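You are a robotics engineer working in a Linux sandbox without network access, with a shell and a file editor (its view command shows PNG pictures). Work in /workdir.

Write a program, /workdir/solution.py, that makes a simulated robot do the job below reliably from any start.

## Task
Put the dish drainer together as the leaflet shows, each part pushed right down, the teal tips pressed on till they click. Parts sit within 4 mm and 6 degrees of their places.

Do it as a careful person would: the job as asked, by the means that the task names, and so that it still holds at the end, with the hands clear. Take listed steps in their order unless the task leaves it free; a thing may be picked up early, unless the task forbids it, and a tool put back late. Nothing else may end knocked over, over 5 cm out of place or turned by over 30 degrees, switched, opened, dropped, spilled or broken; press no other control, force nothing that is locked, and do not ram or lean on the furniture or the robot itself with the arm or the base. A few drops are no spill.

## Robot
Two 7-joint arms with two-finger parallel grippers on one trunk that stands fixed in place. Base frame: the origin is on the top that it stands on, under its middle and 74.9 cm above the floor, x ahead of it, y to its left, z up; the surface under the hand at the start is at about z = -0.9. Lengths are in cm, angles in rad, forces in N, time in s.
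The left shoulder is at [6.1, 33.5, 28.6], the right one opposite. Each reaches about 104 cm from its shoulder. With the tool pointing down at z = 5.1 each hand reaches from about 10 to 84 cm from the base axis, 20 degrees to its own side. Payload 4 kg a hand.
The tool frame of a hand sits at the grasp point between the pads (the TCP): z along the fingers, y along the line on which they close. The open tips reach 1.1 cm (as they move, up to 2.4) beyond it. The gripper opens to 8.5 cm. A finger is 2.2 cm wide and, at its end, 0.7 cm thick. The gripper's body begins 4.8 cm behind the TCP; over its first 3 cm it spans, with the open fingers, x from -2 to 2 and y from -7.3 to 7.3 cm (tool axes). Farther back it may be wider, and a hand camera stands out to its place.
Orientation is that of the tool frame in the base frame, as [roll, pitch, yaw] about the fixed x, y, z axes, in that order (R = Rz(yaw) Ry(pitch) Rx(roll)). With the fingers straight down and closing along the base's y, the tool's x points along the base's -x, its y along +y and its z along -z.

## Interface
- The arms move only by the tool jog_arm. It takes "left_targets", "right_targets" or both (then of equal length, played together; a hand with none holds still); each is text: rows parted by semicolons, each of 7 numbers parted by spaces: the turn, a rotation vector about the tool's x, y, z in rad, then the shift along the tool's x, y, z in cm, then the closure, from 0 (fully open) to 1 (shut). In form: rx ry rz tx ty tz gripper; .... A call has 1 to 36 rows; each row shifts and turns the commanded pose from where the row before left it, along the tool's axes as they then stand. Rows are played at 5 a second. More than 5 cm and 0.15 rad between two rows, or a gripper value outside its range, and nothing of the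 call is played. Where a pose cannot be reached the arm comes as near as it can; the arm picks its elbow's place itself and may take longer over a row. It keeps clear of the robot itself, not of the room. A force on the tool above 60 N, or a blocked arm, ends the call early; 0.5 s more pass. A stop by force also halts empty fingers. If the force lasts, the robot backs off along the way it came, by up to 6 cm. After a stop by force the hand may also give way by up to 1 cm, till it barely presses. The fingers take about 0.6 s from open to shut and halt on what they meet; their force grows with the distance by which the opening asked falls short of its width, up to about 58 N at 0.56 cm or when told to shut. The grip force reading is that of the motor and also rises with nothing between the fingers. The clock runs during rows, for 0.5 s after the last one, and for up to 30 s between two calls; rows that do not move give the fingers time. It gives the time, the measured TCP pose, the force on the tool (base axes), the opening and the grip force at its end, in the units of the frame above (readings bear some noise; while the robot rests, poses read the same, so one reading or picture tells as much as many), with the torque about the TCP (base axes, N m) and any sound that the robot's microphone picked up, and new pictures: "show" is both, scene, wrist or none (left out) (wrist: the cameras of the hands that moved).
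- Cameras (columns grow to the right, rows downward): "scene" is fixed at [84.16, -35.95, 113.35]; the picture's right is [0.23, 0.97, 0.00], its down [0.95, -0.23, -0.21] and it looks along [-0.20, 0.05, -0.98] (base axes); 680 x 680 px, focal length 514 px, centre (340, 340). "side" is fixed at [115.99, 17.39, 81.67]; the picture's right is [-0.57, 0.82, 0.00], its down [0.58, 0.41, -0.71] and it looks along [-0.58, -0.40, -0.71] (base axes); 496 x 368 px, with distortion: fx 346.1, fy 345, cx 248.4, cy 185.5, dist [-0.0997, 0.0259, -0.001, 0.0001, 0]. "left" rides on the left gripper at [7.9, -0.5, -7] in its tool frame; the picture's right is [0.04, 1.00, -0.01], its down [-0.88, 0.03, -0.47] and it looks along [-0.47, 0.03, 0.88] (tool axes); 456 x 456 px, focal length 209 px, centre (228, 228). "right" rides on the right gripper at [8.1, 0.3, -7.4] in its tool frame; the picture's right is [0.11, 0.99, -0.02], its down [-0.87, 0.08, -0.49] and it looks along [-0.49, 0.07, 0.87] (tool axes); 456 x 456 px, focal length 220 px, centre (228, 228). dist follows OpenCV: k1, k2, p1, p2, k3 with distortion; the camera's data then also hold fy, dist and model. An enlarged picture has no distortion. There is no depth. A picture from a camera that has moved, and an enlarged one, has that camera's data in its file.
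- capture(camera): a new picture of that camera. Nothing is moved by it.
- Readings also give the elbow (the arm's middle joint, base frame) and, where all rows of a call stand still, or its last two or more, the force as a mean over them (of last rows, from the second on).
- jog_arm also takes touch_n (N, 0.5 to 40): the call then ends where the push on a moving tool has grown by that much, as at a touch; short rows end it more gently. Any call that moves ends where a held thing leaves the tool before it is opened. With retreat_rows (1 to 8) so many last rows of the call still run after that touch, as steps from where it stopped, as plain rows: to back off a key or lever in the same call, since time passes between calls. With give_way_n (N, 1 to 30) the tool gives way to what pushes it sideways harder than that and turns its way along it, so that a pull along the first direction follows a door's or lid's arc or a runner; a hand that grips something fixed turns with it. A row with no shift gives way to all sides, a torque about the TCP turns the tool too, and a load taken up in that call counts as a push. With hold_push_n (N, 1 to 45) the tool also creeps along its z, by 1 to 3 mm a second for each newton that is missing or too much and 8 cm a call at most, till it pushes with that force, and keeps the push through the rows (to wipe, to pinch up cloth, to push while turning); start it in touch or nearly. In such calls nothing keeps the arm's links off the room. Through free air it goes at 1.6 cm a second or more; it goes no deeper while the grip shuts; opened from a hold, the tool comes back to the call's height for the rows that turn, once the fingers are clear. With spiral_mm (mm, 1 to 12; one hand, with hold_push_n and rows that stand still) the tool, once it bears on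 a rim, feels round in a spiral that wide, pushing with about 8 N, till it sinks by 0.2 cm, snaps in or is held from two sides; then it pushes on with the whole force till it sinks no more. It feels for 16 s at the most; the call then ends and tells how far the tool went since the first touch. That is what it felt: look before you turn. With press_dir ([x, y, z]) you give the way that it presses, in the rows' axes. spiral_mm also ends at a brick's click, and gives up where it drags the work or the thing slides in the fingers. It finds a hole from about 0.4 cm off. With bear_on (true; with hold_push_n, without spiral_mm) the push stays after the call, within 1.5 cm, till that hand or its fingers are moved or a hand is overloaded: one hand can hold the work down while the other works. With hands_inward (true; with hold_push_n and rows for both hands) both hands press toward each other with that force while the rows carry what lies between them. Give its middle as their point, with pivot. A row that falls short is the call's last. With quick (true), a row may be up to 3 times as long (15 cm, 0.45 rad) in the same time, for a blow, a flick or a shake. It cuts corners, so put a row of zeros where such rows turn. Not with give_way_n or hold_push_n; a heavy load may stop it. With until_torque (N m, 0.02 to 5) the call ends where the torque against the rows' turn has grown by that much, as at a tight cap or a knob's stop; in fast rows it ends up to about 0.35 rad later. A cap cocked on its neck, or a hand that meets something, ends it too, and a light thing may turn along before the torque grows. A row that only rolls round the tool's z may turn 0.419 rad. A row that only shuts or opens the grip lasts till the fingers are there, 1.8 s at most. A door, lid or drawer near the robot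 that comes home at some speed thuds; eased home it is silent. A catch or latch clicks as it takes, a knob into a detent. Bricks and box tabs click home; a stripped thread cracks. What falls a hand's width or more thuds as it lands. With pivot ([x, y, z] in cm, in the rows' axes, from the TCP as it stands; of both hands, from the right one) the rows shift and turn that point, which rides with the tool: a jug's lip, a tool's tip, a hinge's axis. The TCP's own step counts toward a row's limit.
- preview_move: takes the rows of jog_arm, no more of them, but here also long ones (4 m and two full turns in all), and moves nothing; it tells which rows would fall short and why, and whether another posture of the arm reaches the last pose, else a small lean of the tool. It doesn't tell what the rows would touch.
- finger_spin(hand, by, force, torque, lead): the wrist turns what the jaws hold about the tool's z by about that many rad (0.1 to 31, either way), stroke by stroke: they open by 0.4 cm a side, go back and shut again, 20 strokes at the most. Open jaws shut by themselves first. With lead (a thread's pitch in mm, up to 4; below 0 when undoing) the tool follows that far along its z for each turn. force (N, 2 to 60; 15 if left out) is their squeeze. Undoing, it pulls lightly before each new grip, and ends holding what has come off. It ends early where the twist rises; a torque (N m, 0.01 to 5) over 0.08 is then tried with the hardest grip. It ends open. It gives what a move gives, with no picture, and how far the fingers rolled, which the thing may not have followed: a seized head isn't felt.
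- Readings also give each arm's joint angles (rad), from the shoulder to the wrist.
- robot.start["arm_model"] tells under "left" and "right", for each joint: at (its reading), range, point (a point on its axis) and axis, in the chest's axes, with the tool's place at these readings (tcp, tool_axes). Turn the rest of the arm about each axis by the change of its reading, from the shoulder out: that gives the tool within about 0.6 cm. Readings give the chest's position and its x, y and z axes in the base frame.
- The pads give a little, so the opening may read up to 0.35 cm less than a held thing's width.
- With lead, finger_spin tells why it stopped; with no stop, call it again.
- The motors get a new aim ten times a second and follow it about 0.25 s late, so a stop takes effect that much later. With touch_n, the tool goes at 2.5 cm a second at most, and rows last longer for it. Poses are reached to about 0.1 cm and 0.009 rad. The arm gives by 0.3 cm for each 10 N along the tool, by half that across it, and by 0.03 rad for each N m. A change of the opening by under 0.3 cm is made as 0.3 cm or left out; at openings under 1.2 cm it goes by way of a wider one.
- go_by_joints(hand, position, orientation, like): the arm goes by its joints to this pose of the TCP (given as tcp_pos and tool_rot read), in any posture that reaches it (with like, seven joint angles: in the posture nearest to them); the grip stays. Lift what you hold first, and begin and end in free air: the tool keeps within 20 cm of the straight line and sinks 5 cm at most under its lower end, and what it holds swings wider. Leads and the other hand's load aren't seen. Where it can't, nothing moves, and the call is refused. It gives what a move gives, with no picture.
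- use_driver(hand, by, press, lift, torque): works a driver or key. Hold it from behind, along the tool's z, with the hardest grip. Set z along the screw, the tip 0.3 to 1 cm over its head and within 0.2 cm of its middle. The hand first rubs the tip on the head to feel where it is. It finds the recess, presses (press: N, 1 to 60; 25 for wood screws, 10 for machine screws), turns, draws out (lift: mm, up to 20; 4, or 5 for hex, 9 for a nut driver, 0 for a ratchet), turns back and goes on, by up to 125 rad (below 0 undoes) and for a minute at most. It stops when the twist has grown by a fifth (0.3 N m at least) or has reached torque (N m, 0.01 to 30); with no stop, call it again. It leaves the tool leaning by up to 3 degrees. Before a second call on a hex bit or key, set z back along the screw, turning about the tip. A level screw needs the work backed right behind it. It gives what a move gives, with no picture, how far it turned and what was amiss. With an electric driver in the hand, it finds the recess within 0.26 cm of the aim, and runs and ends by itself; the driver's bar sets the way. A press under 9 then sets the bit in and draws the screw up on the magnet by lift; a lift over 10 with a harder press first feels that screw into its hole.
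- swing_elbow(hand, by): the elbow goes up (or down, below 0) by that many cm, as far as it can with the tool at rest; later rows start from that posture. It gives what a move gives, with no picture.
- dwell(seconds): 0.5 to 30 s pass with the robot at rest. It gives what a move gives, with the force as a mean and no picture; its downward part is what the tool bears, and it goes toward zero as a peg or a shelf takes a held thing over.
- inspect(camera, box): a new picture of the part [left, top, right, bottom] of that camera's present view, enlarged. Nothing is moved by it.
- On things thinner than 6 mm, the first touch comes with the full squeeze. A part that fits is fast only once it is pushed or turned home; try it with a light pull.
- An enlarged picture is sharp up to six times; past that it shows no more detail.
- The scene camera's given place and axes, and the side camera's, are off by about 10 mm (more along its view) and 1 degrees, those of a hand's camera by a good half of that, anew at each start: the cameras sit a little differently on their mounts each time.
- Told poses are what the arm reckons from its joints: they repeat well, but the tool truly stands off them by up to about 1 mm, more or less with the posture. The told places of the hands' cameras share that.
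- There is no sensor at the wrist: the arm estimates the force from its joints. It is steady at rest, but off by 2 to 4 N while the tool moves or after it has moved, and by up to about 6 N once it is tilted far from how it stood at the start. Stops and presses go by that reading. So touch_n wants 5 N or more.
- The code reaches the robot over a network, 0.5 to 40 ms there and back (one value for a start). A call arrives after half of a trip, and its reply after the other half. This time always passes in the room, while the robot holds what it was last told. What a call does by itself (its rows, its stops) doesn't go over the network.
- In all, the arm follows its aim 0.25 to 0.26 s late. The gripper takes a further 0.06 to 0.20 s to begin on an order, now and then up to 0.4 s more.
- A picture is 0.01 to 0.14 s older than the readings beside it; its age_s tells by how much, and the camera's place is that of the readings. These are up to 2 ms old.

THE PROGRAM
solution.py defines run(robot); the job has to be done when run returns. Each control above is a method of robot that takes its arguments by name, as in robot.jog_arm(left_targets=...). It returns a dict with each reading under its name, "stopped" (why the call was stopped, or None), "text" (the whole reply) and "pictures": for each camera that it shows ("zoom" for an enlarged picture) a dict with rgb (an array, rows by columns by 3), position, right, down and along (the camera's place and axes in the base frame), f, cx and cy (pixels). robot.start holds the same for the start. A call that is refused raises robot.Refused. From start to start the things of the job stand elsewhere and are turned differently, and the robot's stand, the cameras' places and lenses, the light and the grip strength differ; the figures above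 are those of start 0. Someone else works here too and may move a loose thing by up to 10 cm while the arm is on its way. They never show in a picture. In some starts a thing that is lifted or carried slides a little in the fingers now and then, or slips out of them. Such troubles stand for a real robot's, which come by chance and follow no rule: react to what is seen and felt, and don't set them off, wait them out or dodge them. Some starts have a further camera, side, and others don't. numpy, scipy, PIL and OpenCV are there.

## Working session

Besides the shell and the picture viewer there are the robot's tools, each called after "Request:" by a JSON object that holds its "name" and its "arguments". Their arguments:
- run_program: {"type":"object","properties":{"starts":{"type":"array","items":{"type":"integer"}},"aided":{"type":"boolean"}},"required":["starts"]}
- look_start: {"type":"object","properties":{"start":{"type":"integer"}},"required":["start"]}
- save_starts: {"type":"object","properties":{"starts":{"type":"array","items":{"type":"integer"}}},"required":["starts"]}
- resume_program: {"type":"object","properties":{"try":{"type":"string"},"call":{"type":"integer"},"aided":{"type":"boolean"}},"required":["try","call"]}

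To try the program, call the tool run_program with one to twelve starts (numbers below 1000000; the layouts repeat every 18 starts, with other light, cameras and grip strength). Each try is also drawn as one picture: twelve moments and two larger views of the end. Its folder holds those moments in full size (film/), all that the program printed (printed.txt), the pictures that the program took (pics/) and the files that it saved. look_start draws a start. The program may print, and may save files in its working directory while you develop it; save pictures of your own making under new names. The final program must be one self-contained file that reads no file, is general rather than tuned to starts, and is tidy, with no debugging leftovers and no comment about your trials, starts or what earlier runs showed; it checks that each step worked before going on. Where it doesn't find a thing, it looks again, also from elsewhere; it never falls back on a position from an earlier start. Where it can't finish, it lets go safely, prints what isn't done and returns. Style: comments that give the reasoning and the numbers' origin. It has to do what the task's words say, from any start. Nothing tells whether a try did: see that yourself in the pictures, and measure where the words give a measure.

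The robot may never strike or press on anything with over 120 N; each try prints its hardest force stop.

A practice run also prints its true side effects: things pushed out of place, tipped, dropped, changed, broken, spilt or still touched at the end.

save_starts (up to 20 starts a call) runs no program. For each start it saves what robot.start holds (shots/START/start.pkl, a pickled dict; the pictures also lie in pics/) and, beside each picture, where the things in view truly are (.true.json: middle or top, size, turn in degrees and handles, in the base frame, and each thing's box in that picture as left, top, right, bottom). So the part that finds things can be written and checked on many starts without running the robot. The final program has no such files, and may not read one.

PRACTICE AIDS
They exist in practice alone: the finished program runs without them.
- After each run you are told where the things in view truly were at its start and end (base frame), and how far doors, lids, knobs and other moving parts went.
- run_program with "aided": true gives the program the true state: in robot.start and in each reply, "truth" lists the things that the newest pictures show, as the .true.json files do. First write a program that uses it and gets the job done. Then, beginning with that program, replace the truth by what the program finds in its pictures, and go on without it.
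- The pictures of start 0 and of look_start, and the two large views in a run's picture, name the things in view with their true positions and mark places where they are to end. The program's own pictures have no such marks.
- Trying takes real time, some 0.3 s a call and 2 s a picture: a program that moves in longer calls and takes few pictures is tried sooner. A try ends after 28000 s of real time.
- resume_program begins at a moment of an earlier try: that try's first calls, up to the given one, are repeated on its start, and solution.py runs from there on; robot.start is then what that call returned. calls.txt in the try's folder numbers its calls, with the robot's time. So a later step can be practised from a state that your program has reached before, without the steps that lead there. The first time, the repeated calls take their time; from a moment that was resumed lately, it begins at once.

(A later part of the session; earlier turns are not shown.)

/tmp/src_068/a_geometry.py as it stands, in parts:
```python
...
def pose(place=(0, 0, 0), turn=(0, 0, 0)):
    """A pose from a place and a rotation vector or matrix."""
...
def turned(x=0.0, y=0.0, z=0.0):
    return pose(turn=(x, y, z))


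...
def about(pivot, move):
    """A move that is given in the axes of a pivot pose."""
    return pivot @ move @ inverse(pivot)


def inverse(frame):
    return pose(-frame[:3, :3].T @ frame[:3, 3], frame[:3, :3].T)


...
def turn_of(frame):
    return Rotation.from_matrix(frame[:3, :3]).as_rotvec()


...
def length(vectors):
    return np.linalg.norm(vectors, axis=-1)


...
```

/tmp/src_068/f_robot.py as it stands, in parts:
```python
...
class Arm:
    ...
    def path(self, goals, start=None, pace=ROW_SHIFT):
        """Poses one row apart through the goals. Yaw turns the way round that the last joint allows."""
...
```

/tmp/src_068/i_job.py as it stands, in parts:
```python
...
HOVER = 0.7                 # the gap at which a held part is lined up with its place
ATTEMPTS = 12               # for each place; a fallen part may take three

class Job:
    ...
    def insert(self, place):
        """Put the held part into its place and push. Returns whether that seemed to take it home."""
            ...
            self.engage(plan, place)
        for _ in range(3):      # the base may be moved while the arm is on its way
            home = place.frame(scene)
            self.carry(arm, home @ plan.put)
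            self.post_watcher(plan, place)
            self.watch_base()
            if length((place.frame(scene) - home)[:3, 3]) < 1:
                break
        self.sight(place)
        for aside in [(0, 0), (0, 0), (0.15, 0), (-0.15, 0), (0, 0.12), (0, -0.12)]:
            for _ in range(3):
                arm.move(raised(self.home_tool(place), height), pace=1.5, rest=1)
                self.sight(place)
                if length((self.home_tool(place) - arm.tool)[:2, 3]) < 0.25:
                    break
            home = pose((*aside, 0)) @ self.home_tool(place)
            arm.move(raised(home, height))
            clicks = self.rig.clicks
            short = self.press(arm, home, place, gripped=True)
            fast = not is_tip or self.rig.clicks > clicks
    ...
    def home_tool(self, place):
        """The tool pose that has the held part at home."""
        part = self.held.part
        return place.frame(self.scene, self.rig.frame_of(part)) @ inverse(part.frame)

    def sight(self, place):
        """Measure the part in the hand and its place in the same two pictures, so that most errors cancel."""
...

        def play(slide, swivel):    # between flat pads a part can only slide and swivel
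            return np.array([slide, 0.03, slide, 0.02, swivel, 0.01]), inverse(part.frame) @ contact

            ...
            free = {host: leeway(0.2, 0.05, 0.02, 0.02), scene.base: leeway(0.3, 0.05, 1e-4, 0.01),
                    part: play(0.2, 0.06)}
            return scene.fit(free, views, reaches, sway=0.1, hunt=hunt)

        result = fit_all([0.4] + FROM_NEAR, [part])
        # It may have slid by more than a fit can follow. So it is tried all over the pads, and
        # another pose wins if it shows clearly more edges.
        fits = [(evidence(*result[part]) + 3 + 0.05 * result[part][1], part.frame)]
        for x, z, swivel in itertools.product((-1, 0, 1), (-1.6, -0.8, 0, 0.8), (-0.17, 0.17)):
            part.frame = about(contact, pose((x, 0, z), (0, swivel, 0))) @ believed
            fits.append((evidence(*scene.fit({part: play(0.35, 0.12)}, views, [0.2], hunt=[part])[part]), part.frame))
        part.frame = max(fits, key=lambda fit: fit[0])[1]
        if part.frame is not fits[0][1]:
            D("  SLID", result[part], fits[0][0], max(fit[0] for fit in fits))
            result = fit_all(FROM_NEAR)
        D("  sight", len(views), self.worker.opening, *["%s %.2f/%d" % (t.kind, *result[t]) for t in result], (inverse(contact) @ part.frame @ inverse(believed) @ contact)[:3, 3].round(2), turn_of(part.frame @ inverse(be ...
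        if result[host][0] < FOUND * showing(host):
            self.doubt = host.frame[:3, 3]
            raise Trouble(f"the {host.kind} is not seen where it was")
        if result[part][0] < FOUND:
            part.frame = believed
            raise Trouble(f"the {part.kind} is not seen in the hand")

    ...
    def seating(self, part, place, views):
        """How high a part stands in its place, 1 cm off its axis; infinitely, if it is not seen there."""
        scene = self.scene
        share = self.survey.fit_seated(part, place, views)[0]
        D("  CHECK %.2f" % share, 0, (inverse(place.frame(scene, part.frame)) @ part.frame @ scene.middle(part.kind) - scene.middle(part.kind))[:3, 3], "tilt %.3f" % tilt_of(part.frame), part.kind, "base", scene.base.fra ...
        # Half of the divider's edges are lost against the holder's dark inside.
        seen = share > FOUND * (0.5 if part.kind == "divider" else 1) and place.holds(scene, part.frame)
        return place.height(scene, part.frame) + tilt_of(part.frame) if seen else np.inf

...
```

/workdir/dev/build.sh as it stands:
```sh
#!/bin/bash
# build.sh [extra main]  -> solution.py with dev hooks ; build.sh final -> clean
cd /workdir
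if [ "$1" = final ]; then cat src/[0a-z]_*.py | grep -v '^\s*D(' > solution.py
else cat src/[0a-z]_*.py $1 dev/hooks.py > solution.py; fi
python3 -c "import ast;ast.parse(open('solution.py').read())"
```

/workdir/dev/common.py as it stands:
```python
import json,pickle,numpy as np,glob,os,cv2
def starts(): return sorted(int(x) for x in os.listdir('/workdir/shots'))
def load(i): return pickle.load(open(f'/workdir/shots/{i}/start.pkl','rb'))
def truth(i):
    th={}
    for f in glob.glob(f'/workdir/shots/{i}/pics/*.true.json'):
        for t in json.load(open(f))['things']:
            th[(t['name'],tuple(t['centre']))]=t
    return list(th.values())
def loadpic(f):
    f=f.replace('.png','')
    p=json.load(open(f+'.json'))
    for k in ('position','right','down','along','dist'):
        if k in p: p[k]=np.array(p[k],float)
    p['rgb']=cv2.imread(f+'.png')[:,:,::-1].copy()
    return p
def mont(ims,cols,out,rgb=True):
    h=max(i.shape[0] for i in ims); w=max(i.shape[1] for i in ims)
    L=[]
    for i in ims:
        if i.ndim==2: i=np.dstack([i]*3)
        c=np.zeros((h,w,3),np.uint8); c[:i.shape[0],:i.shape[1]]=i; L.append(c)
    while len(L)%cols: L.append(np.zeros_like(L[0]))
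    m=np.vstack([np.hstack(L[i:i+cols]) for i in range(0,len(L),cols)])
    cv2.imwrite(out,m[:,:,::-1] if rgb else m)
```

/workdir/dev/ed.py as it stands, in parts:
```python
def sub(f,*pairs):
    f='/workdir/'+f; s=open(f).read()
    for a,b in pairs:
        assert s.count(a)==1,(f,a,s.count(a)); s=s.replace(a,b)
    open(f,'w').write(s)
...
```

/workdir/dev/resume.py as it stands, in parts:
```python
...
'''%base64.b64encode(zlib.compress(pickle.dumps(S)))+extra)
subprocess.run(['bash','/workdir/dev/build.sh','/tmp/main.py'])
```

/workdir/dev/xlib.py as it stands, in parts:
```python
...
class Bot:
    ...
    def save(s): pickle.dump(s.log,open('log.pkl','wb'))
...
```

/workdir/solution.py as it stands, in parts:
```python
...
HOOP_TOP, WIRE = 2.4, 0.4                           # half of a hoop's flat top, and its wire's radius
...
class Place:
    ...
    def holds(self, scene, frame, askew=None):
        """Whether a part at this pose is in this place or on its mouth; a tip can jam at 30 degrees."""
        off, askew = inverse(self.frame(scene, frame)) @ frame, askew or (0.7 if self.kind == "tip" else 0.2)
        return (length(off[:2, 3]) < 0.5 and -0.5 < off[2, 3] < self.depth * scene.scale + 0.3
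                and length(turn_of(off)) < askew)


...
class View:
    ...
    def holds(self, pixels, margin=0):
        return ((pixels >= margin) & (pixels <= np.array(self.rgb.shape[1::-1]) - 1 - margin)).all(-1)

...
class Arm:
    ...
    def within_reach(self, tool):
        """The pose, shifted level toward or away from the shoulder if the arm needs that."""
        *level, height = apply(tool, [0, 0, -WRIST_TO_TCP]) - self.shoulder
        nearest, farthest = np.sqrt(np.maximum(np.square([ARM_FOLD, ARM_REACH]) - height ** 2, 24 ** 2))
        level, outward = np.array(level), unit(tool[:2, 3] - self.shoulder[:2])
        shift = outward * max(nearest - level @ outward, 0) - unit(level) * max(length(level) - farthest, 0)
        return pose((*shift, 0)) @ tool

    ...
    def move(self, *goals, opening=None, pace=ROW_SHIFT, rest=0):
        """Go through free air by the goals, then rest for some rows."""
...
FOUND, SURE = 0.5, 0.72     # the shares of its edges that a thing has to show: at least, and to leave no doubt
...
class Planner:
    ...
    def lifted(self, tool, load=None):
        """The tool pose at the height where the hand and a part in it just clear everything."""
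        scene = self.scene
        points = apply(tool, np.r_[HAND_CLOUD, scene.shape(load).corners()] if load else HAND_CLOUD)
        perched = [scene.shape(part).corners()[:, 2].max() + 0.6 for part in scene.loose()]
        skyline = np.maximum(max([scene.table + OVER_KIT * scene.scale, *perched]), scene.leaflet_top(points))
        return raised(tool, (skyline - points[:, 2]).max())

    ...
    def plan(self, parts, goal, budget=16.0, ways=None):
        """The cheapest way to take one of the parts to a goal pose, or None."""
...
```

View /tmp/f117.png

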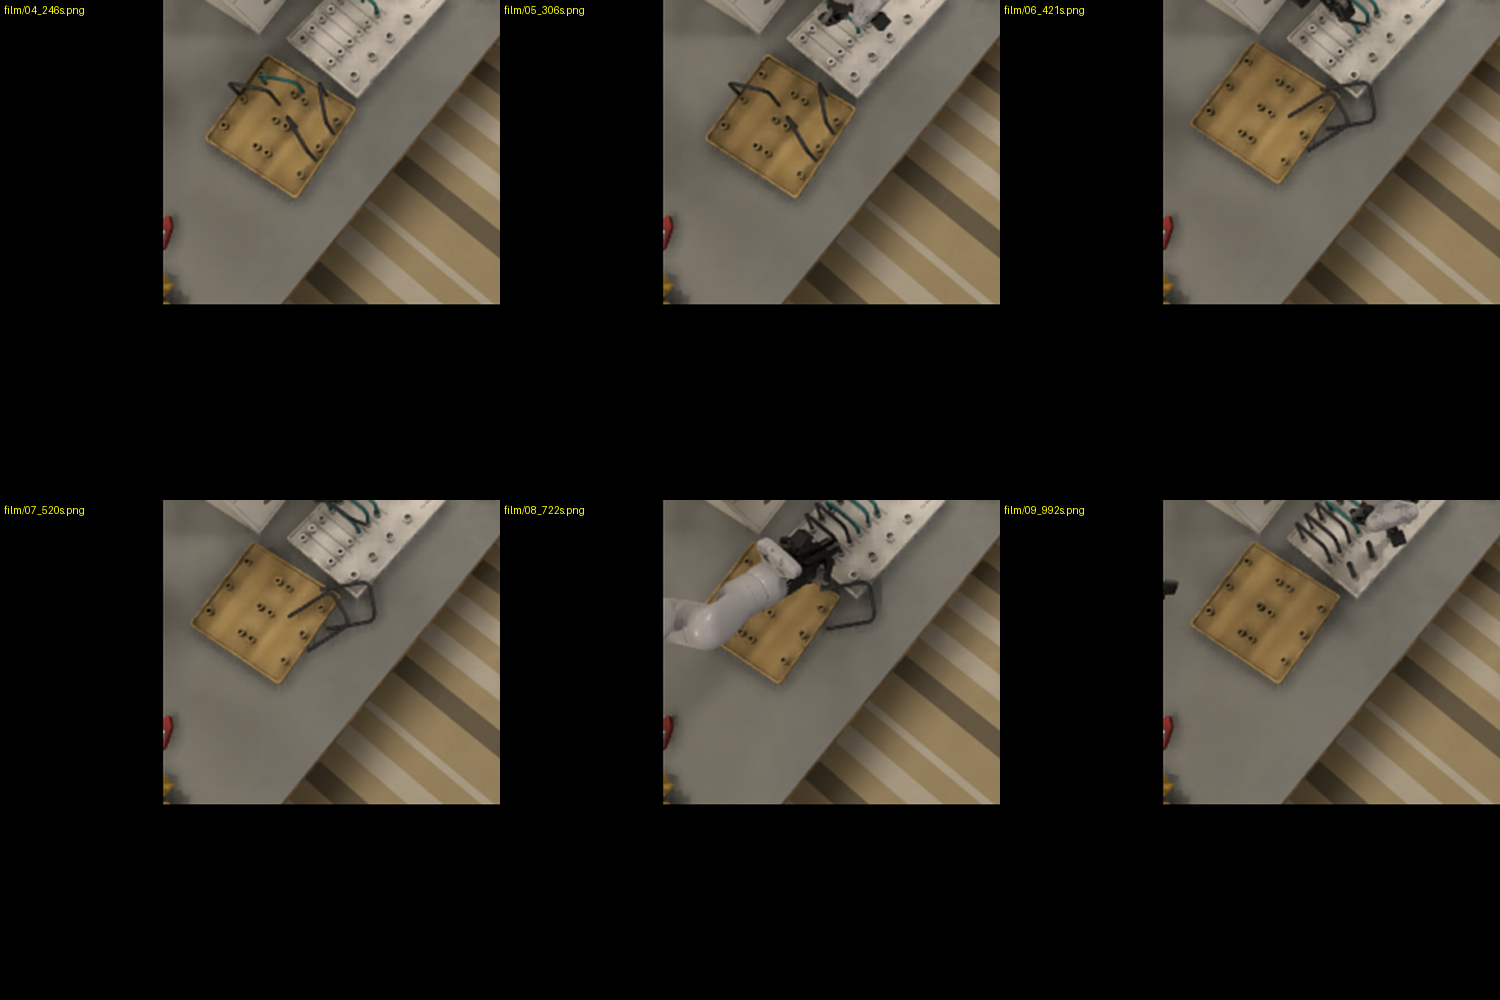

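```bash
cd /workdir/runs/068_start117; awk '$2>312 && $2<425' calls.txt | tr '\n' ';' | cut -c1-2600; echo; ls pics | grep png | sort -n | sed -n '108,150p' | tr '\n' ' '
```

```text
227 312.7 s jog_arm;228 312.7 s inspect;229 312.8 s inspect;230 314.4 s jog_arm;231 315.1 s jog_arm;232 315.1 s inspect;233 316.8 s jog_arm;234 318.3 s jog_arm;235 319.6 s jog_arm;236 320.9 s jog_arm;237 322.3 s jog_arm;238 324.9 s jog_arm;239 324.9 s inspect;240 325.0 s inspect;241 325.3 s inspect;242 325.3 s inspect;243 329.2 s jog_arm;244 329.2 s inspect;245 329.2 s inspect;246 332.1 s jog_arm;247 333.9 s jog_arm;248 335.1 s jog_arm;249 336.6 s jog_arm;250 338.1 s jog_arm;251 339.6 s jog_arm;252 341.1 s jog_arm;253 342.6 s jog_arm;254 344.3 s jog_arm;255 345.6 s jog_arm;256 346.4 s jog_arm;257 348.1 s jog_arm;258 348.1 s inspect;259 348.1 s inspect;260 348.5 s inspect;261 348.5 s inspect;262 352.9 s jog_arm;263 354.7 s swing_elbow;264 354.8 s inspect;265 354.8 s inspect;266 355.2 s inspect;267 355.2 s inspect;268 357.1 s jog_arm;269 359.0 s jog_arm;270 360.3 s jog_arm;271 362.1 s jog_arm;272 363.5 s jog_arm;273 364.6 s jog_arm;274 366.1 s jog_arm;275 367.6 s jog_arm;276 369.1 s jog_arm;277 370.6 s jog_arm;278 372.1 s jog_arm;279 373.6 s jog_arm;280 375.2 s jog_arm;281 376.7 s jog_arm;282 377.6 s jog_arm;283 378.9 s jog_arm;284 380.0 s jog_arm;285 382.0 s jog_arm;286 383.2 s jog_arm;287 384.7 s jog_arm;288 386.2 s jog_arm;289 387.7 s jog_arm;290 389.2 s jog_arm;291 390.8 s jog_arm;292 392.3 s jog_arm;293 393.8 s jog_arm;294 395.3 s jog_arm;295 396.6 s jog_arm;296 397.9 s jog_arm;297 399.0 s jog_arm;298 400.9 s jog_arm;299 402.0 s jog_arm;300 403.5 s jog_arm;301 405.0 s jog_arm;302 406.5 s jog_arm;303 408.0 s jog_arm;304 409.5 s jog_arm;305 411.0 s jog_arm;306 412.5 s jog_arm;307 414.0 s jog_arm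;308 414.9 s jog_arm;309 416.4 s jog_arm;310 416.4 s inspect;311 416.4 s inspect;312 416.7 s inspect;313 416.7 s inspect;314 418.7 s jog_arm;315 418.8 s inspect;316 418.8 s inspect;317 419.1 s inspect;318 419.1 s inspect;319 420.5 s jog_arm;320 422.4 s jog_arm;321 423.5 s jog_arm;

181_zoom.png 182_zoom.png 185_zoom.png 193_zoom.png 194_zoom.png 195_zoom.png 196_zoom.png 198_zoom.png 199_zoom.png 212_zoom.png 213_zoom.png 214_zoom.png 215_zoom.png 217_zoom.png 218_zoom.png 222_zoom.png 229_zoom.png 230_zoom.png 231_zoom.png 232_zoom.png 235_zoom.png 236_zoom.png 249_zoom.png 250_zoom.png 251_zoom.png 252_zoom.png 254_zoom.png 255_zoom.png 258_zoom.png 266_zoom.png 267_zoom.png 268_zoom.png 269_zoom.png 271_zoom.png 272_zoom.png 286_zoom.png 287_zoom.png 288_zoom.png 289_zoom.png 292_zoom.png 293_zoom.png 294_zoom.png 295_zoom.png 
```

```bash
cd /workdir/runs/068_start117; python3 - <<'EOF'
from PIL import Image,ImageDraw
import glob,os
ins=[l.split() for l in open('calls.txt') if 'inspect' in l]
fs=sorted(glob.glob('pics/*_zoom.png'),key=lambda f:int(os.path.basename(f).split('_')[0]))
print(len(ins),len(fs))
sel=[(c,f) for c,f in zip(ins,fs) if 228<=int(c[0])<=267]
W=330; M=Image.new('RGB',(W*6,W*3))
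for i,(c,f) in enumerate(sel[:18]):
    im=Image.open(f).convert('RGB').resize((W,W),Image.LANCZOS); ImageDraw.Draw(im).text((4,4),c[0]+' '+c[1],fill='yellow'); M.paste(im,(W*(i%6),W*(i//6)))
M.save('/tmp/f117b.png')
EOF
```

```text
400 400
```

View /tmp/f117b.png

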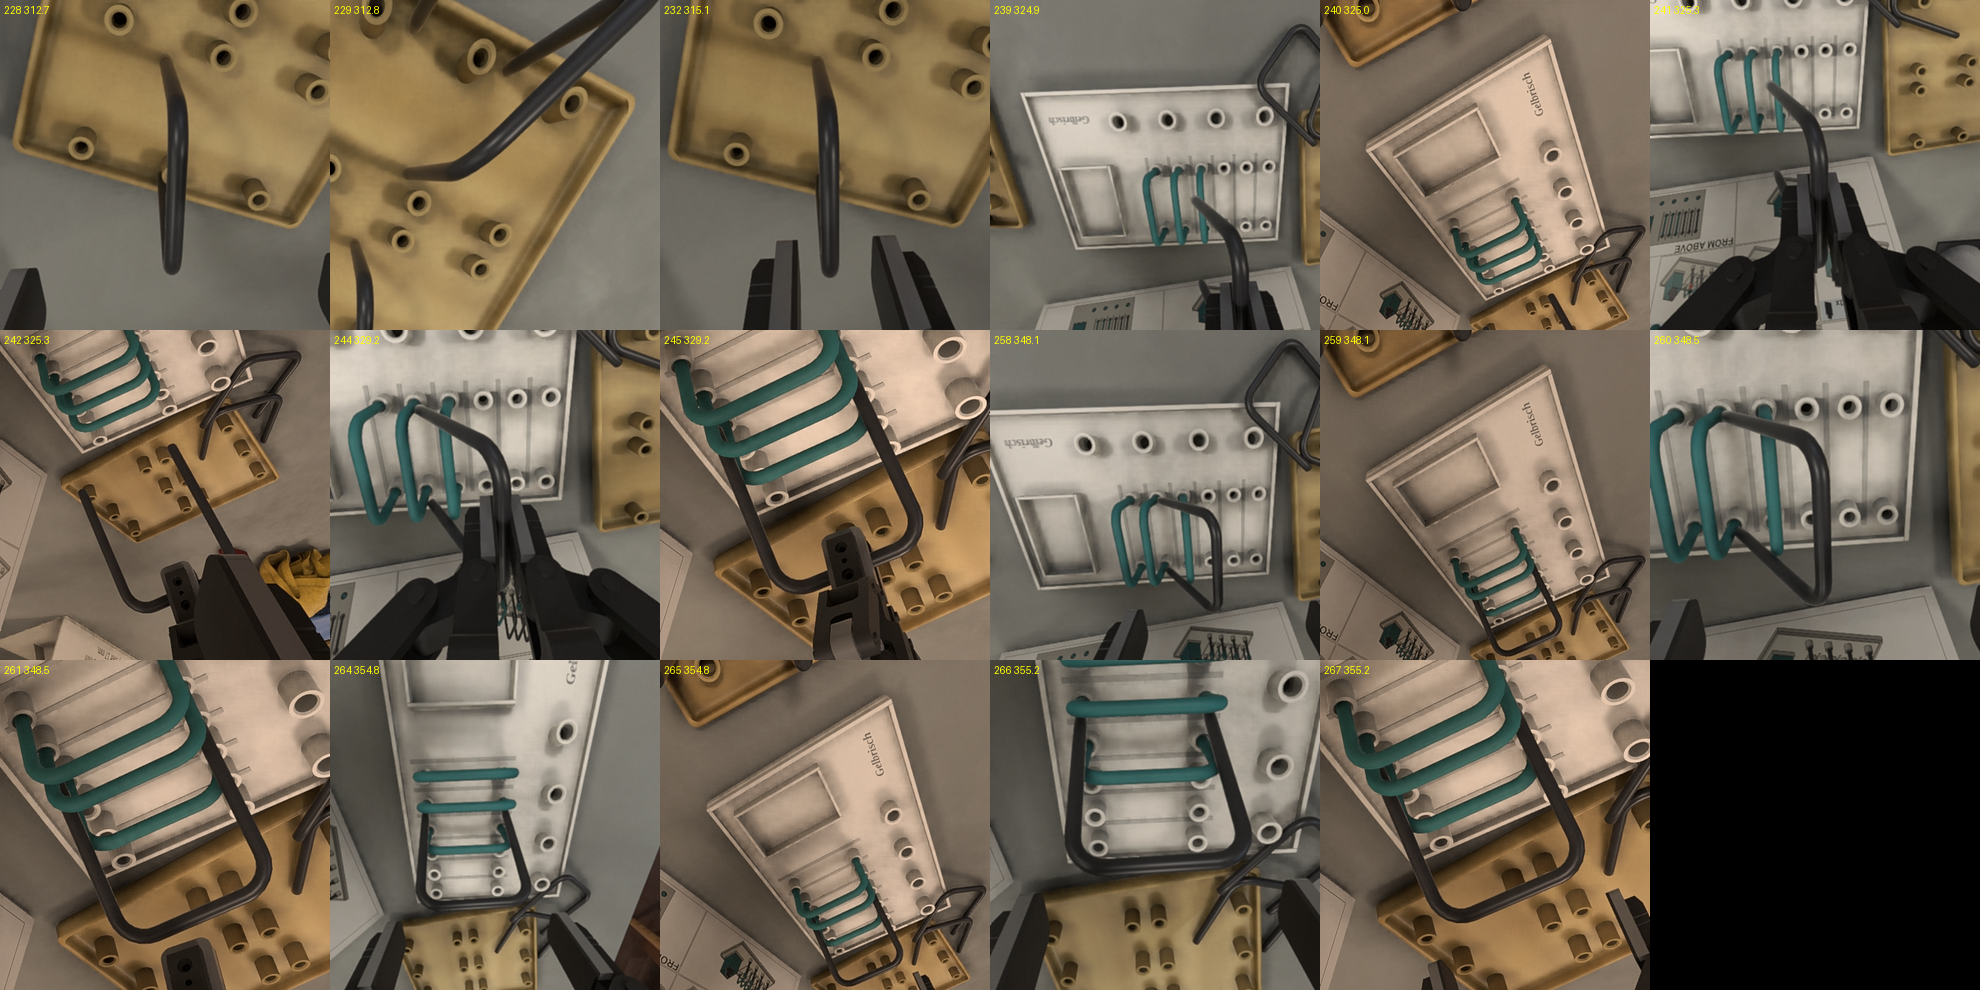

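```bash
cd /workdir; cat src/d_scene.py
```

```text
# --------------------------------------------------------------------------
# What is believed about the table, and how pictures correct it.
# --------------------------------------------------------------------------

FROM_GUESS = [0.6, 0.5, 0.4, 0.3, 0.2, 0.1]     # edge search ranges, round by round
FROM_NEAR = [0.3, 0.2, 0.12, 0.08]


def leeway(across, up, tilt, yaw, pivot=None):
    """How far a pose may be off: six deviations, in the axes of a pivot given relative to the thing."""
    return np.array([across, across, up, tilt, tilt, yaw]), np.eye(4) if pivot is None else pivot


def evidence(share, count):
    """How much a fit speaks for a pose: edges found count for it, edges missed against it."""
    return count * (share - 0.5)


class Scene:
    """The things found so far, the kit's scale and the cameras' calibration."""

    def __init__(self):
        self.things, self.places = [], leaflet()
        self.scale = 1.0
        self.clutter = {}   # for each side, balls in what has been seen on the table besides the kit
        self.mounts = {camera: np.eye(4) for camera in ("left", "right")}
        self.brackets = {}  # each hand camera's told pose in its tool frame

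    def all(self, *kinds):
        return [thing for thing in self.things if thing.kind in kinds]

    @property
    def base(self):
        return self.all("base")[0]

    @property
    def table(self):
        return self.base.frame[2, 3]

    def loose(self, *kinds):
        return [part for part in self.all(*kinds or KIT) if not part.place and not part.hand]

    def besides(self, thing):
        return [other for other in self.things if other is not thing and not other.hand]

    def middle(self, kind):
        """A part's middle, as a pose in its own frame."""
        return pose((0, 0, HEIGHT[kind] * self.scale / 2))

    def centre(self, part):
        return (part.frame @ self.middle(part.kind))[:3, 3]

    def floor(self, points):
        """The height of the table, or of a tray's or the base's floor, under each point."""
        heights = np.full(len(points), self.table)
        for flat in self.all(*FLAT_KINDS):
            half = self.shape(flat).half[0]
            heights[(abs(apply(inverse(flat.frame), points)[:, :2]) < half[:2]).all(1)] += 2 * half[2]
        return heights

    def above_floor(self, thing):
        balls = self.balls([thing], 0.4)
        return (balls[:, 2] - balls[:, 3] - self.floor(balls[:, :3])).min()

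    def leaflet_top(self, points):
        """How high the leaflet may stand at each point.

        It is propped up between the robot and the base, 42 cm wide, and leans back by 30 degrees
        to a height of 26 cm. The bounds leave it 8 cm of play to either side.
        """
        back, aside = (self.base.frame[:2, 3] - points[:, :2]).T
        return self.table + np.minimum(np.minimum(1.75 * (back - 9), 26), 6 * (34 - abs(aside)))

    def put(self, thing, frame, staying=()):
        """Give a thing a new pose; the base takes its fitted parts along."""
        for part in self.things:
            if part.place and thing in self.all("base") and part not in staying:
                part.frame = frame @ inverse(thing.frame) @ part.frame
        thing.frame = pose(frame[:3, 3], turn_of(frame))     # or rounding errors would compound from fit to fit

    def balls(self, things, step):
        return np.concatenate([np.zeros((0, 4))] + [self.shape(thing).skin(step) for thing in things])

    def overlap(self, thing):
        """The share of a thing that would lie within other things; but a tip may have a peg in it."""
        others = Shape.joined([self.shape(t) for t in self.besides(thing) if (thing.kind, t.kind) != ("tip", "peg")])
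        balls = self.balls([thing], 1.0)
        return np.mean(others.distance(balls[:, :3]) < np.maximum(0.3 * balls[:, 3], balls[:, 3] - 0.3))

    def supported(self, thing):
        """Whether a thing rests on the table or on another; the parts drawn on the leaflet hang in the air."""
        others, balls = Shape.joined([self.shape(t) for t in self.besides(thing)]), self.balls([thing], 1.0)
        heights = balls[:, 2] - balls[:, 3] - self.table
        return heights.min() > -0.9 and np.minimum(others.distance(balls[:, :3]) - balls[:, 3], heights).min() < 0.9

    def hand(self, side, opening):
        return hand_shape(opening, self.brackets[side] @ self.mounts[side])

    @staticmethod
    def frame_in(thing, view):
        return view.tools[thing.hand] @ thing.frame if thing.hand else thing.frame

    def shape(self, thing, frame=None):
        scale = 1.0 if thing.kind == "pads" else self.scale
        return SHAPES[thing.kind].at(thing.frame if frame is None else frame, scale)

    def edges(self, thing, view):
        shapes = [self.shape(t, self.frame_in(t, view)) for t in [thing] + [t for t in self.things if t is not thing]]
        step = max(5 * view.pixel_at(shapes[0].centre), 0.15)
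        return Edges(shapes[0], shapes[1:] + [view.robot] * (thing.kind != "pads"), view.eye, step, view)

    def fit(self, free, views, reaches, sway=0.0, mount=None, scale=False, hunt=()):
        """Move things until their edges lie on those in the views (robust least squares).

        free maps each thing to its leeway, or to None if it only serves as a reference.
        reaches are the distances, round by round, out to which edges are sought.
        sway lets each camera station but the first shift by about that much: the arms'
        own reckoning is off by a millimetre. mount is (camera, deviations), to calibrate it.
        The things in hunt are first tried all over their leeway.
        Returns for each thing the share of its edges that were found, and their number.
        """
        deviations = {thing: spec[0] for thing, spec in free.items() if spec}
        if sway:
            deviations.update({view.station: np.repeat([sway, sway / 100], 3) for view in views
                               if mount or view.station != views[0].station})
        if mount:
            deviations["mount"] = mount[1]
        if scale:
            deviations["scale"] = np.full(6, 0.03)
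        column = {key: slice(6 * i, 6 * i + 6) for i, key in enumerate(deviations)}
        prior = np.concatenate([[], *deviations.values()]) ** -2.0
        total = np.zeros(len(prior))
        # A camera's corrections count from its told pose, a thing's from where it was believed to be.
        so_far = {view.station: view.shift for view in views} | ({"mount": self.mounts[mount[0]]} if mount else {})
        for key in so_far.keys() & column.keys():
            total[column[key]] = np.r_[so_far[key][:3, 3], turn_of(so_far[key])]

        def advance(key, step):
            """Apply a step to one of the unknowns: the scale, a mount, a thing or a station."""
            total[column[key]] += step
            move = pose(*step.reshape(2, 3))
            if key == "scale":
                self.scale *= 1 + step[0]
            elif key == "mount":
                self.mounts[mount[0]] = self.mounts[mount[0]] @ move
            elif key in free:
                self.put(key, key.frame @ about(free[key][1], move), free)
            for view in views:
                if view.station == key:
                    view.shift = view.shift @ move

        for thing in hunt:
            advance(thing, self.best_step(thing, free[thing], views))
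        for reach in reaches:
            matrix, vector = np.diag(prior), -prior * total
            for view, (thing, spec) in itertools.product(views, free.items()):
                edges = self.edges(thing, view)
                if len(edges) < 6:
                    continue
                miss, clear = edges.measure(reach)
                # Neighbouring points err alike, so a picture counts as 40 points at most.
                weight = (clear / (1 + (miss / (0.3 * reach + 0.5 * view.pixel_at(edges.place))) ** 2)
                          / (0.01 + 0.1 * reach) ** 2 / max(1, len(edges) / 40))
                slope = np.zeros((len(edges), len(prior)))
                frame = self.frame_in(thing, view)
                if spec:
                    slope[:, column[thing]] = edges.slope(frame @ spec[1])
                if view.station in column:
                    slope[:, column[view.station]] = -edges.slope(view.frame)
                if mount and view.camera == mount[0]:
                    slope[:, column["mount"]] = -edges.slope(view.frame)
                if scale and spec:
                    slope[:, column["scale"].start] = ((edges.place - frame[:3, 3]) * edges.out).sum(1)
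                matrix += slope.T @ (slope * weight[:, None])
                vector += slope.T @ (miss * weight)
            steps = np.linalg.solve(matrix, vector)
            for key, part in column.items():
                advance(key, steps[part])
        return {thing: self.match(thing, views) for thing in free}

    def best_step(self, thing, spec, views, reach=2.0, cell=0.04):
        """The shift and turn within a leeway that puts most of a thing's edges on clear ones.

        Glints and shadows add false edges, on which a plain fit can catch. So many steps are
        drawn at random, and the best of them are scattered afresh ever more narrowly.
        """
        grid = np.arange(-reach, reach, cell)
        slopes, clears = [np.zeros((1, 6))], [np.zeros((1, len(grid)))]
        for view in views:
            edges = self.edges(thing, view)
            if len(edges):
                offsets, contrast = edges.scan(reach + 0.1)
                contrast = np.maximum(contrast[:, np.searchsorted(offsets, grid - (offsets[1] - offsets[0]) / 2)], 0)
                slopes.append(edges.slope(self.frame_in(thing, view) @ spec[1]))
                clears.append(contrast ** 2 / (contrast ** 2 + edges.faint ** 2))
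        every = 1 + sum(map(len, slopes)) // 400
        slope, clear = np.concatenate(slopes)[::every], np.concatenate(clears)[::every]
        random, steps = np.random.default_rng(0), np.zeros((50, 6))
        for scatter, blur in ((1, 0.15), (0.35, 0.1), (0.15, 0.06)):
            steps = np.r_[steps, steps.repeat(40, 0) + random.normal(0, scatter, (2000, 6)) * spec[0]]
            table = ndimage.gaussian_filter1d(ndimage.maximum_filter1d(clear, 3), blur / cell)
            cells = np.clip(np.round((steps @ slope.T + reach) / cell).astype(int), 0, len(grid) - 1)
            score = table[np.arange(len(slope)), cells].mean(1) - 0.005 * ((steps / spec[0]) ** 2).sum(1)
            steps = steps[np.argsort(-score)[:50]]
        return steps[0]

    def locate(self, thing, spec, views):
        """Hunt for one thing and fit it. Returns the share of its edges found, and their number."""
        return self.fit({thing: spec}, views, FROM_NEAR, hunt=[thing])[thing]

    def match(self, thing, views):
        """The share of a thing's edges that the views show within a millimetre, and their number."""
        found = [np.zeros(0)]
        for view in views:
            edges = self.edges(thing, view)
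            if len(edges):
                miss, clear = edges.measure(0.2)
                shown = (clear > 0.4) & (abs(miss) < max(0.1, 0.8 * view.pixel_at(edges.place)))
                found.append(shown[~edges.rim] if thing.hand else shown)    # rims fade in the hand's shadow
        found = np.concatenate(found)
        return found.sum() / max(len(found), 1), len(found)
```

```bash
cd /workdir/runs; echo "CHECK shares of hoops"; grep -H "CHECK" 0[4-6]*/dev.txt | grep hoop | sed -E 's/(.*)\/dev.txt: *([0-9.]+) .*CHECK ([0-9.]+) 0 \[(.*)\] tilt ([0-9.]+) (.*) base.*/\3 \1 \2 \6 \4/' | sort -n | awk 'NR<=14{print} END{print NR}'; echo "sight shares"; grep -H "  sight" 0[4-6]*/dev.txt | grep hoop | sed -E 's/(.*)\/dev.txt: *([0-9.]+) .* (low|tall) hoop ([0-9.]+)\/([0-9]+).*/\4 \5 \1 \2 \3/' | sort -n | awk 'NR<=12{print} END{print NR}'; cat ../dev/hooks.py | head -70; sed -n 1,60p ../dev/off.py
```

```text
CHECK shares of hoops
0.85 064_start108 1010.4 tall hoop -0.001  0.022  0.007
0.85 064_start108 1010.4 tall hoop -0.006  0.066  0.003
0.85 067_start108 1025.2 tall hoop -0.008  0.064  0.006
0.86 067_start108 1025.2 tall hoop -0.002  0.024  0.005
0.87 047_start90 950.9 tall hoop -0.003  0.01   0.038
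0.87 064_start108 434.3 tall hoop  0.012 -0.046 -0.024
0.88 044_start76 950.2 tall hoop -0.033 -0.052  0.02 
0.88 064_start108 392.1 tall hoop  0.044  0.04  -0.013
0.89 044_start82 1025.6 tall hoop -0.007 -0.221  0.032
0.89 047_start83 548.3 tall hoop  0.084 -0.086  0.118
0.90 042_start66 1066.5 tall hoop -0.038 -0.032  0.025
0.90 043_start71 889.5 tall hoop -0.011 -0.043  0.02 
0.90 043_start73 1006.2 tall hoop 0.052 0.039 0.074
0.90 044_start75 412.4 tall hoop -0.038 -0.022 -0.031
719
sight shares
0.85 267 064_start108 370.4 tall
0.86 202 064_start108 327.9 tall
0.86 232 044_start81 240.3 low
0.87 176 043_start72 354.4 tall
0.88 186 043_start72 273.4 low
0.89 189 064_start108 247.6 low
0.89 192 057_start95 404.0 tall
0.89 213 042_start59 353.5 tall
0.89 213 043_start72 393.3 tall
0.89 214 057_start95 327.3 tall
0.89 221 057_start95 407.9 tall
0.89 251 057_start93 273.4 low
662


# ---- DEV HOOKS
import pickle, time, os
np.set_printoptions(precision=3,suppress=True,linewidth=200)
_views=[]; _calls=[]; _t0=time.time(); _rig=[]
_out=open('dev.txt','w')
def D(*a):
    print('%6.1f'%(_rig[0].state['t'] if _rig else 0),'#%d'%len(_calls),*a,file=_out,flush=True)
_look=Rig.look
def _look2(self,camera,*a,**k):
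    vs=_look(self,camera,*a,**k)
    for i,v in enumerate(vs):
        v.n=len(_views)
        _views.append(dict(camera=camera,tools=v.tools,robot=vars(v.robot),station=v.station,t=self.state['t'],call=len(_calls)-len(vs)+i+1,mounts=dict(self.scene.mounts),scale=self.scene.scale,
            things=[(t.kind,t.frame.copy(),t.hand,t.place is not None) for t in self.scene.things],truth=self.state.get('truth')))
    return vs
Rig.look=_look2
_call=Rig.call
def _call2(self,name,**k):
    if not _rig: _rig.append(self)
    t=time.time(); r=_call(self,name,**k)
    _calls.append((name,k,{a:b for a,b in r.items() if a not in('pictures',)},time.time()-t))
    ex={a:b for a,b in r.items() if a not in self.robot.start and a not in('taken','truth') and 'mean force' not in a and 'joints allow' not in a and 'stopped in' not in a and a!='stops so far' and 'hardest' not in a}
    if name!='inspect' and (r['stopped'] or ex): D('   >',name,{a:b for a,b in k.items() if 'targets' not in a},(r['stopped'] or '')[:90].replace('the force on the tool changed by as much as was asked','touch'),ex)
    return r
Rig.call=_call2
_run=run
def run(robot):
    try: _run(robot)
    finally:
        pickle.dump((_views,_calls),open('log.pkl','wb'))
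        D('real %.0f s; calls %.0f s of which pictures %.0f s (%d)'%(time.time()-_t0,sum(c[3] for c in _calls),sum(c[3] for c in _calls if c[0]=='inspect'),len(_views)))
# drop practice: only when aided
_rng=np.random.default_rng(); _drop={}
_carry=Job.carry
def _carry2(self,arm,tool):
    if self.load(arm) and _drop.pop('now',0):
        self.lift(arm)
        path=[arm.within_reach(self.planner.lifted(s,self.load(arm))) for s in arm.path([raised(tool,(arm.aim-tool)[2,3])],pace=3)]
        k=int(_rng.uniform(0,.85)*len(path))
        if k: arm.move(*path[:k],pace=3.5)
        arm.move(*path[k:k+2],pace=2,opening=self.held.grasp.width+1.5); arm.move(rest=3); arm.grip(0)
        raise Trouble('practice drop')
    _carry(self,arm,tool)
Job.carry=_carry2
_fill=Job.fill
def _fill2(self,place,**k):
    if 'truth' not in self.rig.robot.start or k: return _fill(self,place,**k)
    if place.part or place.on and not place.on.part or getattr(place,'tried',0): return
    place.tried=1; _drop['now']=_rng.uniform()<DROP_P.get(place.kind,1)
    try: _fill(self,place)
    except Trouble as t:
        D('FAILED',t)
        if self.holding(): self.put_aside()
Job.fill=_fill2
_recount=Survey.recount
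def _recount2(self,spot):
    _recount(self,spot)
    if 'truth' in self.rig.robot.start:
        T=self.rig.call('capture',camera='scene').get('truth') or []
        D('  TRUTH',[(t['name'],t['centre'],t['tilt'],t['yaw']) for t in (T['things'] if isinstance(T,dict) else T) if t.get('tilt',0)>6])
        for k in KIT:
            if self.missing(k): D('LOST',k); KIT[k]-=self.missing(k)
Survey.recount=_recount2
_choose=Job.choose
def _choose2(self,place,parts):
    if 'truth' in self.rig.robot.start and (not parts or getattr(place,'none',0)>=2): self.doubt=None; raise Trouble('skipped')
    try: return _choose(self,place,parts)
    except Trouble: place.none=getattr(place,'none',0)+1; raise
from common import *
import time,sys
for _f in sorted(glob.glob('/workdir/src/[a-z]_*.py')): exec(compile(open(_f).read(),_f,'exec'))
np.set_printoptions(precision=3,suppress=True,linewidth=200,legacy='1.25')
def D(*a): print(*a)
NAMES={'drainer base':'base','tall black hoop':'tall hoop','low teal hoop':'low hoop','cutlery holder':'holder','black peg':'peg','teal tip':'tip','black divider':'divider'}
def true_things(T):
    return [Thing(NAMES[t['name']],pose(t['centre'][:2]+[t['foot_top_z'][0]],(0,0,np.radians(t['yaw']+90*('hoop' in t['name']))))) for t in T if t['name'] in NAMES]
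class Run:
    def __init__(s,d):
        s.d=d=glob.glob('/workdir/runs/'+d)[0]; s.meta,s.calls=pickle.load(open(d+'/log.pkl','rb'))
        s.files=sorted(glob.glob(d+'/pics/*_zoom.png'),key=lambda f:int(os.path.basename(f).split('_')[0])); s.start=int(d.split('start')[1].split('_')[0])
        s.scene=Scene()
        L=[i for i in starts() if i%18==s.start%18][0]; s.T=sorted(truth(L),key=lambda t:t['name']!='drainer base')
    def view(s,i):
        m=s.meta[i]; v=View(loadpic(s.files[i]),m['camera'],s.scene.mounts,m['tools'],Shape(**m['robot'])); v.station=m['station']; v.n=i; return v
    def views(s,c0,c1): return [s.view(i) for i,m in enumerate(s.meta) if c0<=m['call']<=c1]
    def restore(s,i):
        m=s.meta[i]; s.scene.mounts.update(m['mounts']); s.scene.scale=m['scale']; s.scene.things=[]
        for k,f,h,p in m['things']:
            t=Thing(k,f.copy()); t.hand=h; s.scene.things.append(t)
def overlay(sc,v,things=None,gain=1.):
    im=np.clip(v.rgb*gain,0,255).astype(np.uint8)
    for t in sc.things if things is None else things:
        e=sc.edges(t,v)
        if len(e):
            o,c=e.measure(.15)
            for p,oo,cc in zip(v.project(e.place),o,c): cv2.circle(im,(int(p[0]*16),int(p[1]*16)),10,(0,255,0) if cc>.4 and abs(oo)<max(.06,.8*v.pixel_at(e.place)) else (255,0,0),-1,cv2.LINE_AA,4)
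    cv2.putText(im,f'{v.n} {v.camera}',(3,14),0,.5,(255,255,0),1)
    return cv2.resize(im,(456,456*im.shape[0]//im.shape[1]),interpolation=cv2.INTER_AREA)
```

```bash
cd /workdir/dev; cat > /tmp/e3.py <<'EOF'
import sys; sys.path.insert(0,'/workdir/dev')
from ed import *
sub('src/i_job.py',
("""        self.sight(place)
        for aside in [""",
"""        self.sight(place)
        if length(turn_of(inverse(arm.aim) @ self.home_tool(place))) > 0.15:    # too askew to go down among the others
            arm.move(arm.within_reach(self.planner.lifted(self.home_tool(place), plan.part)))
        for aside in ["""),
("""        def play(slide, swivel):    # between flat pads a part can only slide and swivel
""","""        def play(slide, swivel):    # between flat pads a part mostly slides and swivels
"""),
("""        for x, z, swivel in itertools.product((-1, 0, 1), (-1.6, -0.8, 0, 0.8), (-0.17, 0.17)):
            part.frame = about(contact, pose((x, 0, z), (0, swivel, 0))) @ believed
""",
"""        slips = [pose((x, 0, z), (0, swivel, 0))
                 for x, z, swivel in itertools.product((-1, 0, 1), (-1.6, -0.8, 0, 0.8), (-0.17, 0.17))]
        if "hoop" in part.kind:     # two newtons at its feet roll it round the pinched bar or leg
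            wire = believed[:3, 2 if abs((inverse(believed) @ contact)[0, 3]) > HOOP_TOP + 0.5 else 0]
            slips += [turned(*roll * wire) for roll in np.arange(-0.62, 0.63, 0.04)]
        for slip in slips:
            part.frame = about(contact, slip) @ believed
"""),
("""        if result[part][0] < FOUND:
""","""        if result[part][0] < (HOOP_SEEN if "hoop" in part.kind else FOUND):
"""),
("""        seen = share > FOUND * (0.5 if part.kind == "divider" else 1) and place.holds(scene, part.frame)
""","""        least = FOUND / 2 if part.kind == "divider" else HOOP_SEEN if "hoop" in part.kind else FOUND
        seen = share > least and place.holds(scene, part.frame)
"""),
("""ATTEMPTS = 12 ""","""HOOP_SEEN = 0.7             # the share of edges that a hoop must show; a leaning one still shows its bar
ATTEMPTS = 12 """))
EOF
python3 /tmp/e3.py; bash build.sh final; python3 lint.py; awk 'length>120' ../solution.py | wc -l; bash build.sh; grep -c _Proxy ../solution.py; diff -r /tmp/src_068 ../src | grep -c '^>'; grep -n "def turned\|def about" -A3 ../src/a_geometry.py
```

```text
0
0
14
27:def turned(x=0.0, y=0.0, z=0.0):
28-    return pose(turn=(x, y, z))
29-
30-
--
35:def about(pivot, move):
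36-    """A move that is given in the axes of a pivot pose."""
37-    return pivot @ move @ inverse(pivot)
38-
```

```bash
cd /workdir; diff -r /tmp/src_068 src; grep -c "DEV HOOKS" solution.py; grep -c HOOP_SEEN solution.py; ls runs | tail -3
```

```text
diff -r /tmp/src_068/i_job.py src/i_job.py
11a12
> HOOP_SEEN = 0.7             # the share of edges that a hoop must show; a leaning one still shows its bar
320a322,323
>         if length(turn_of(inverse(arm.aim) @ self.home_tool(place))) > 0.15:    # too askew to go down among the others
>             arm.move(arm.within_reach(self.planner.lifted(self.home_tool(place), plan.part)))
365c368
<         def play(slide, swivel):    # between flat pads a part can only slide and swivel
---
>         def play(slide, swivel):    # between flat pads a part mostly slides and swivels
377,378c380,386
<         for x, z, swivel in itertools.product((-1, 0, 1), (-1.6, -0.8, 0, 0.8), (-0.17, 0.17)):
<             part.frame = about(contact, pose((x, 0, z), (0, swivel, 0))) @ believed
---
>         slips = [pose((x, 0, z), (0, swivel, 0))
>                  for x, z, swivel in itertools.product((-1, 0, 1), (-1.6, -0.8, 0, 0.8), (-0.17, 0.17))]
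>         if "hoop" in part.kind:     # two newtons at its feet roll it round the pinched bar or leg
>             wire = believed[:3, 2 if abs((inverse(believed) @ contact)[0, 3]) > HOOP_TOP + 0.5 else 0]
>             slips += [turned(*roll * wire) for roll in np.arange(-0.62, 0.63, 0.04)]
>         for slip in slips:
>             part.frame = about(contact, slip) @ believed
388c396
<         if result[part][0] < FOUND:
---
>         if result[part][0] < (HOOP_SEEN if "hoop" in part.kind else FOUND):
497c505,506
<         seen = share > FOUND * (0.5 if part.kind == "divider" else 1) and place.holds(scene, part.frame)
---
>         least = FOUND / 2 if part.kind == "divider" else HOOP_SEEN if "hoop" in part.kind else FOUND
>         seen = share > least and place.holds(scene, part.frame)
1
3
068_start126
068_start127
068_start128
```

```bash
cd /workdir; cp /tmp/final_068.py solution.py; cmp solution.py runs/068_start128/solution.py && echo "validated clean build restored"
```

```text
validated clean build restored
```

Request:
{"name": "save_starts", "arguments": {"starts": [117]}}

```text
shots/117: start.pkl, pics/000_scene.true.json, pics/000_right.true.json, pics/000_left.true.json, pics/000_side.true.json
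```

```bash
cd /workdir; bash dev/build.sh; rm -rf /tmp/src_070; cp -r src /tmp/src_070; grep -c HOOP_SEEN solution.py
```

```text
3
```

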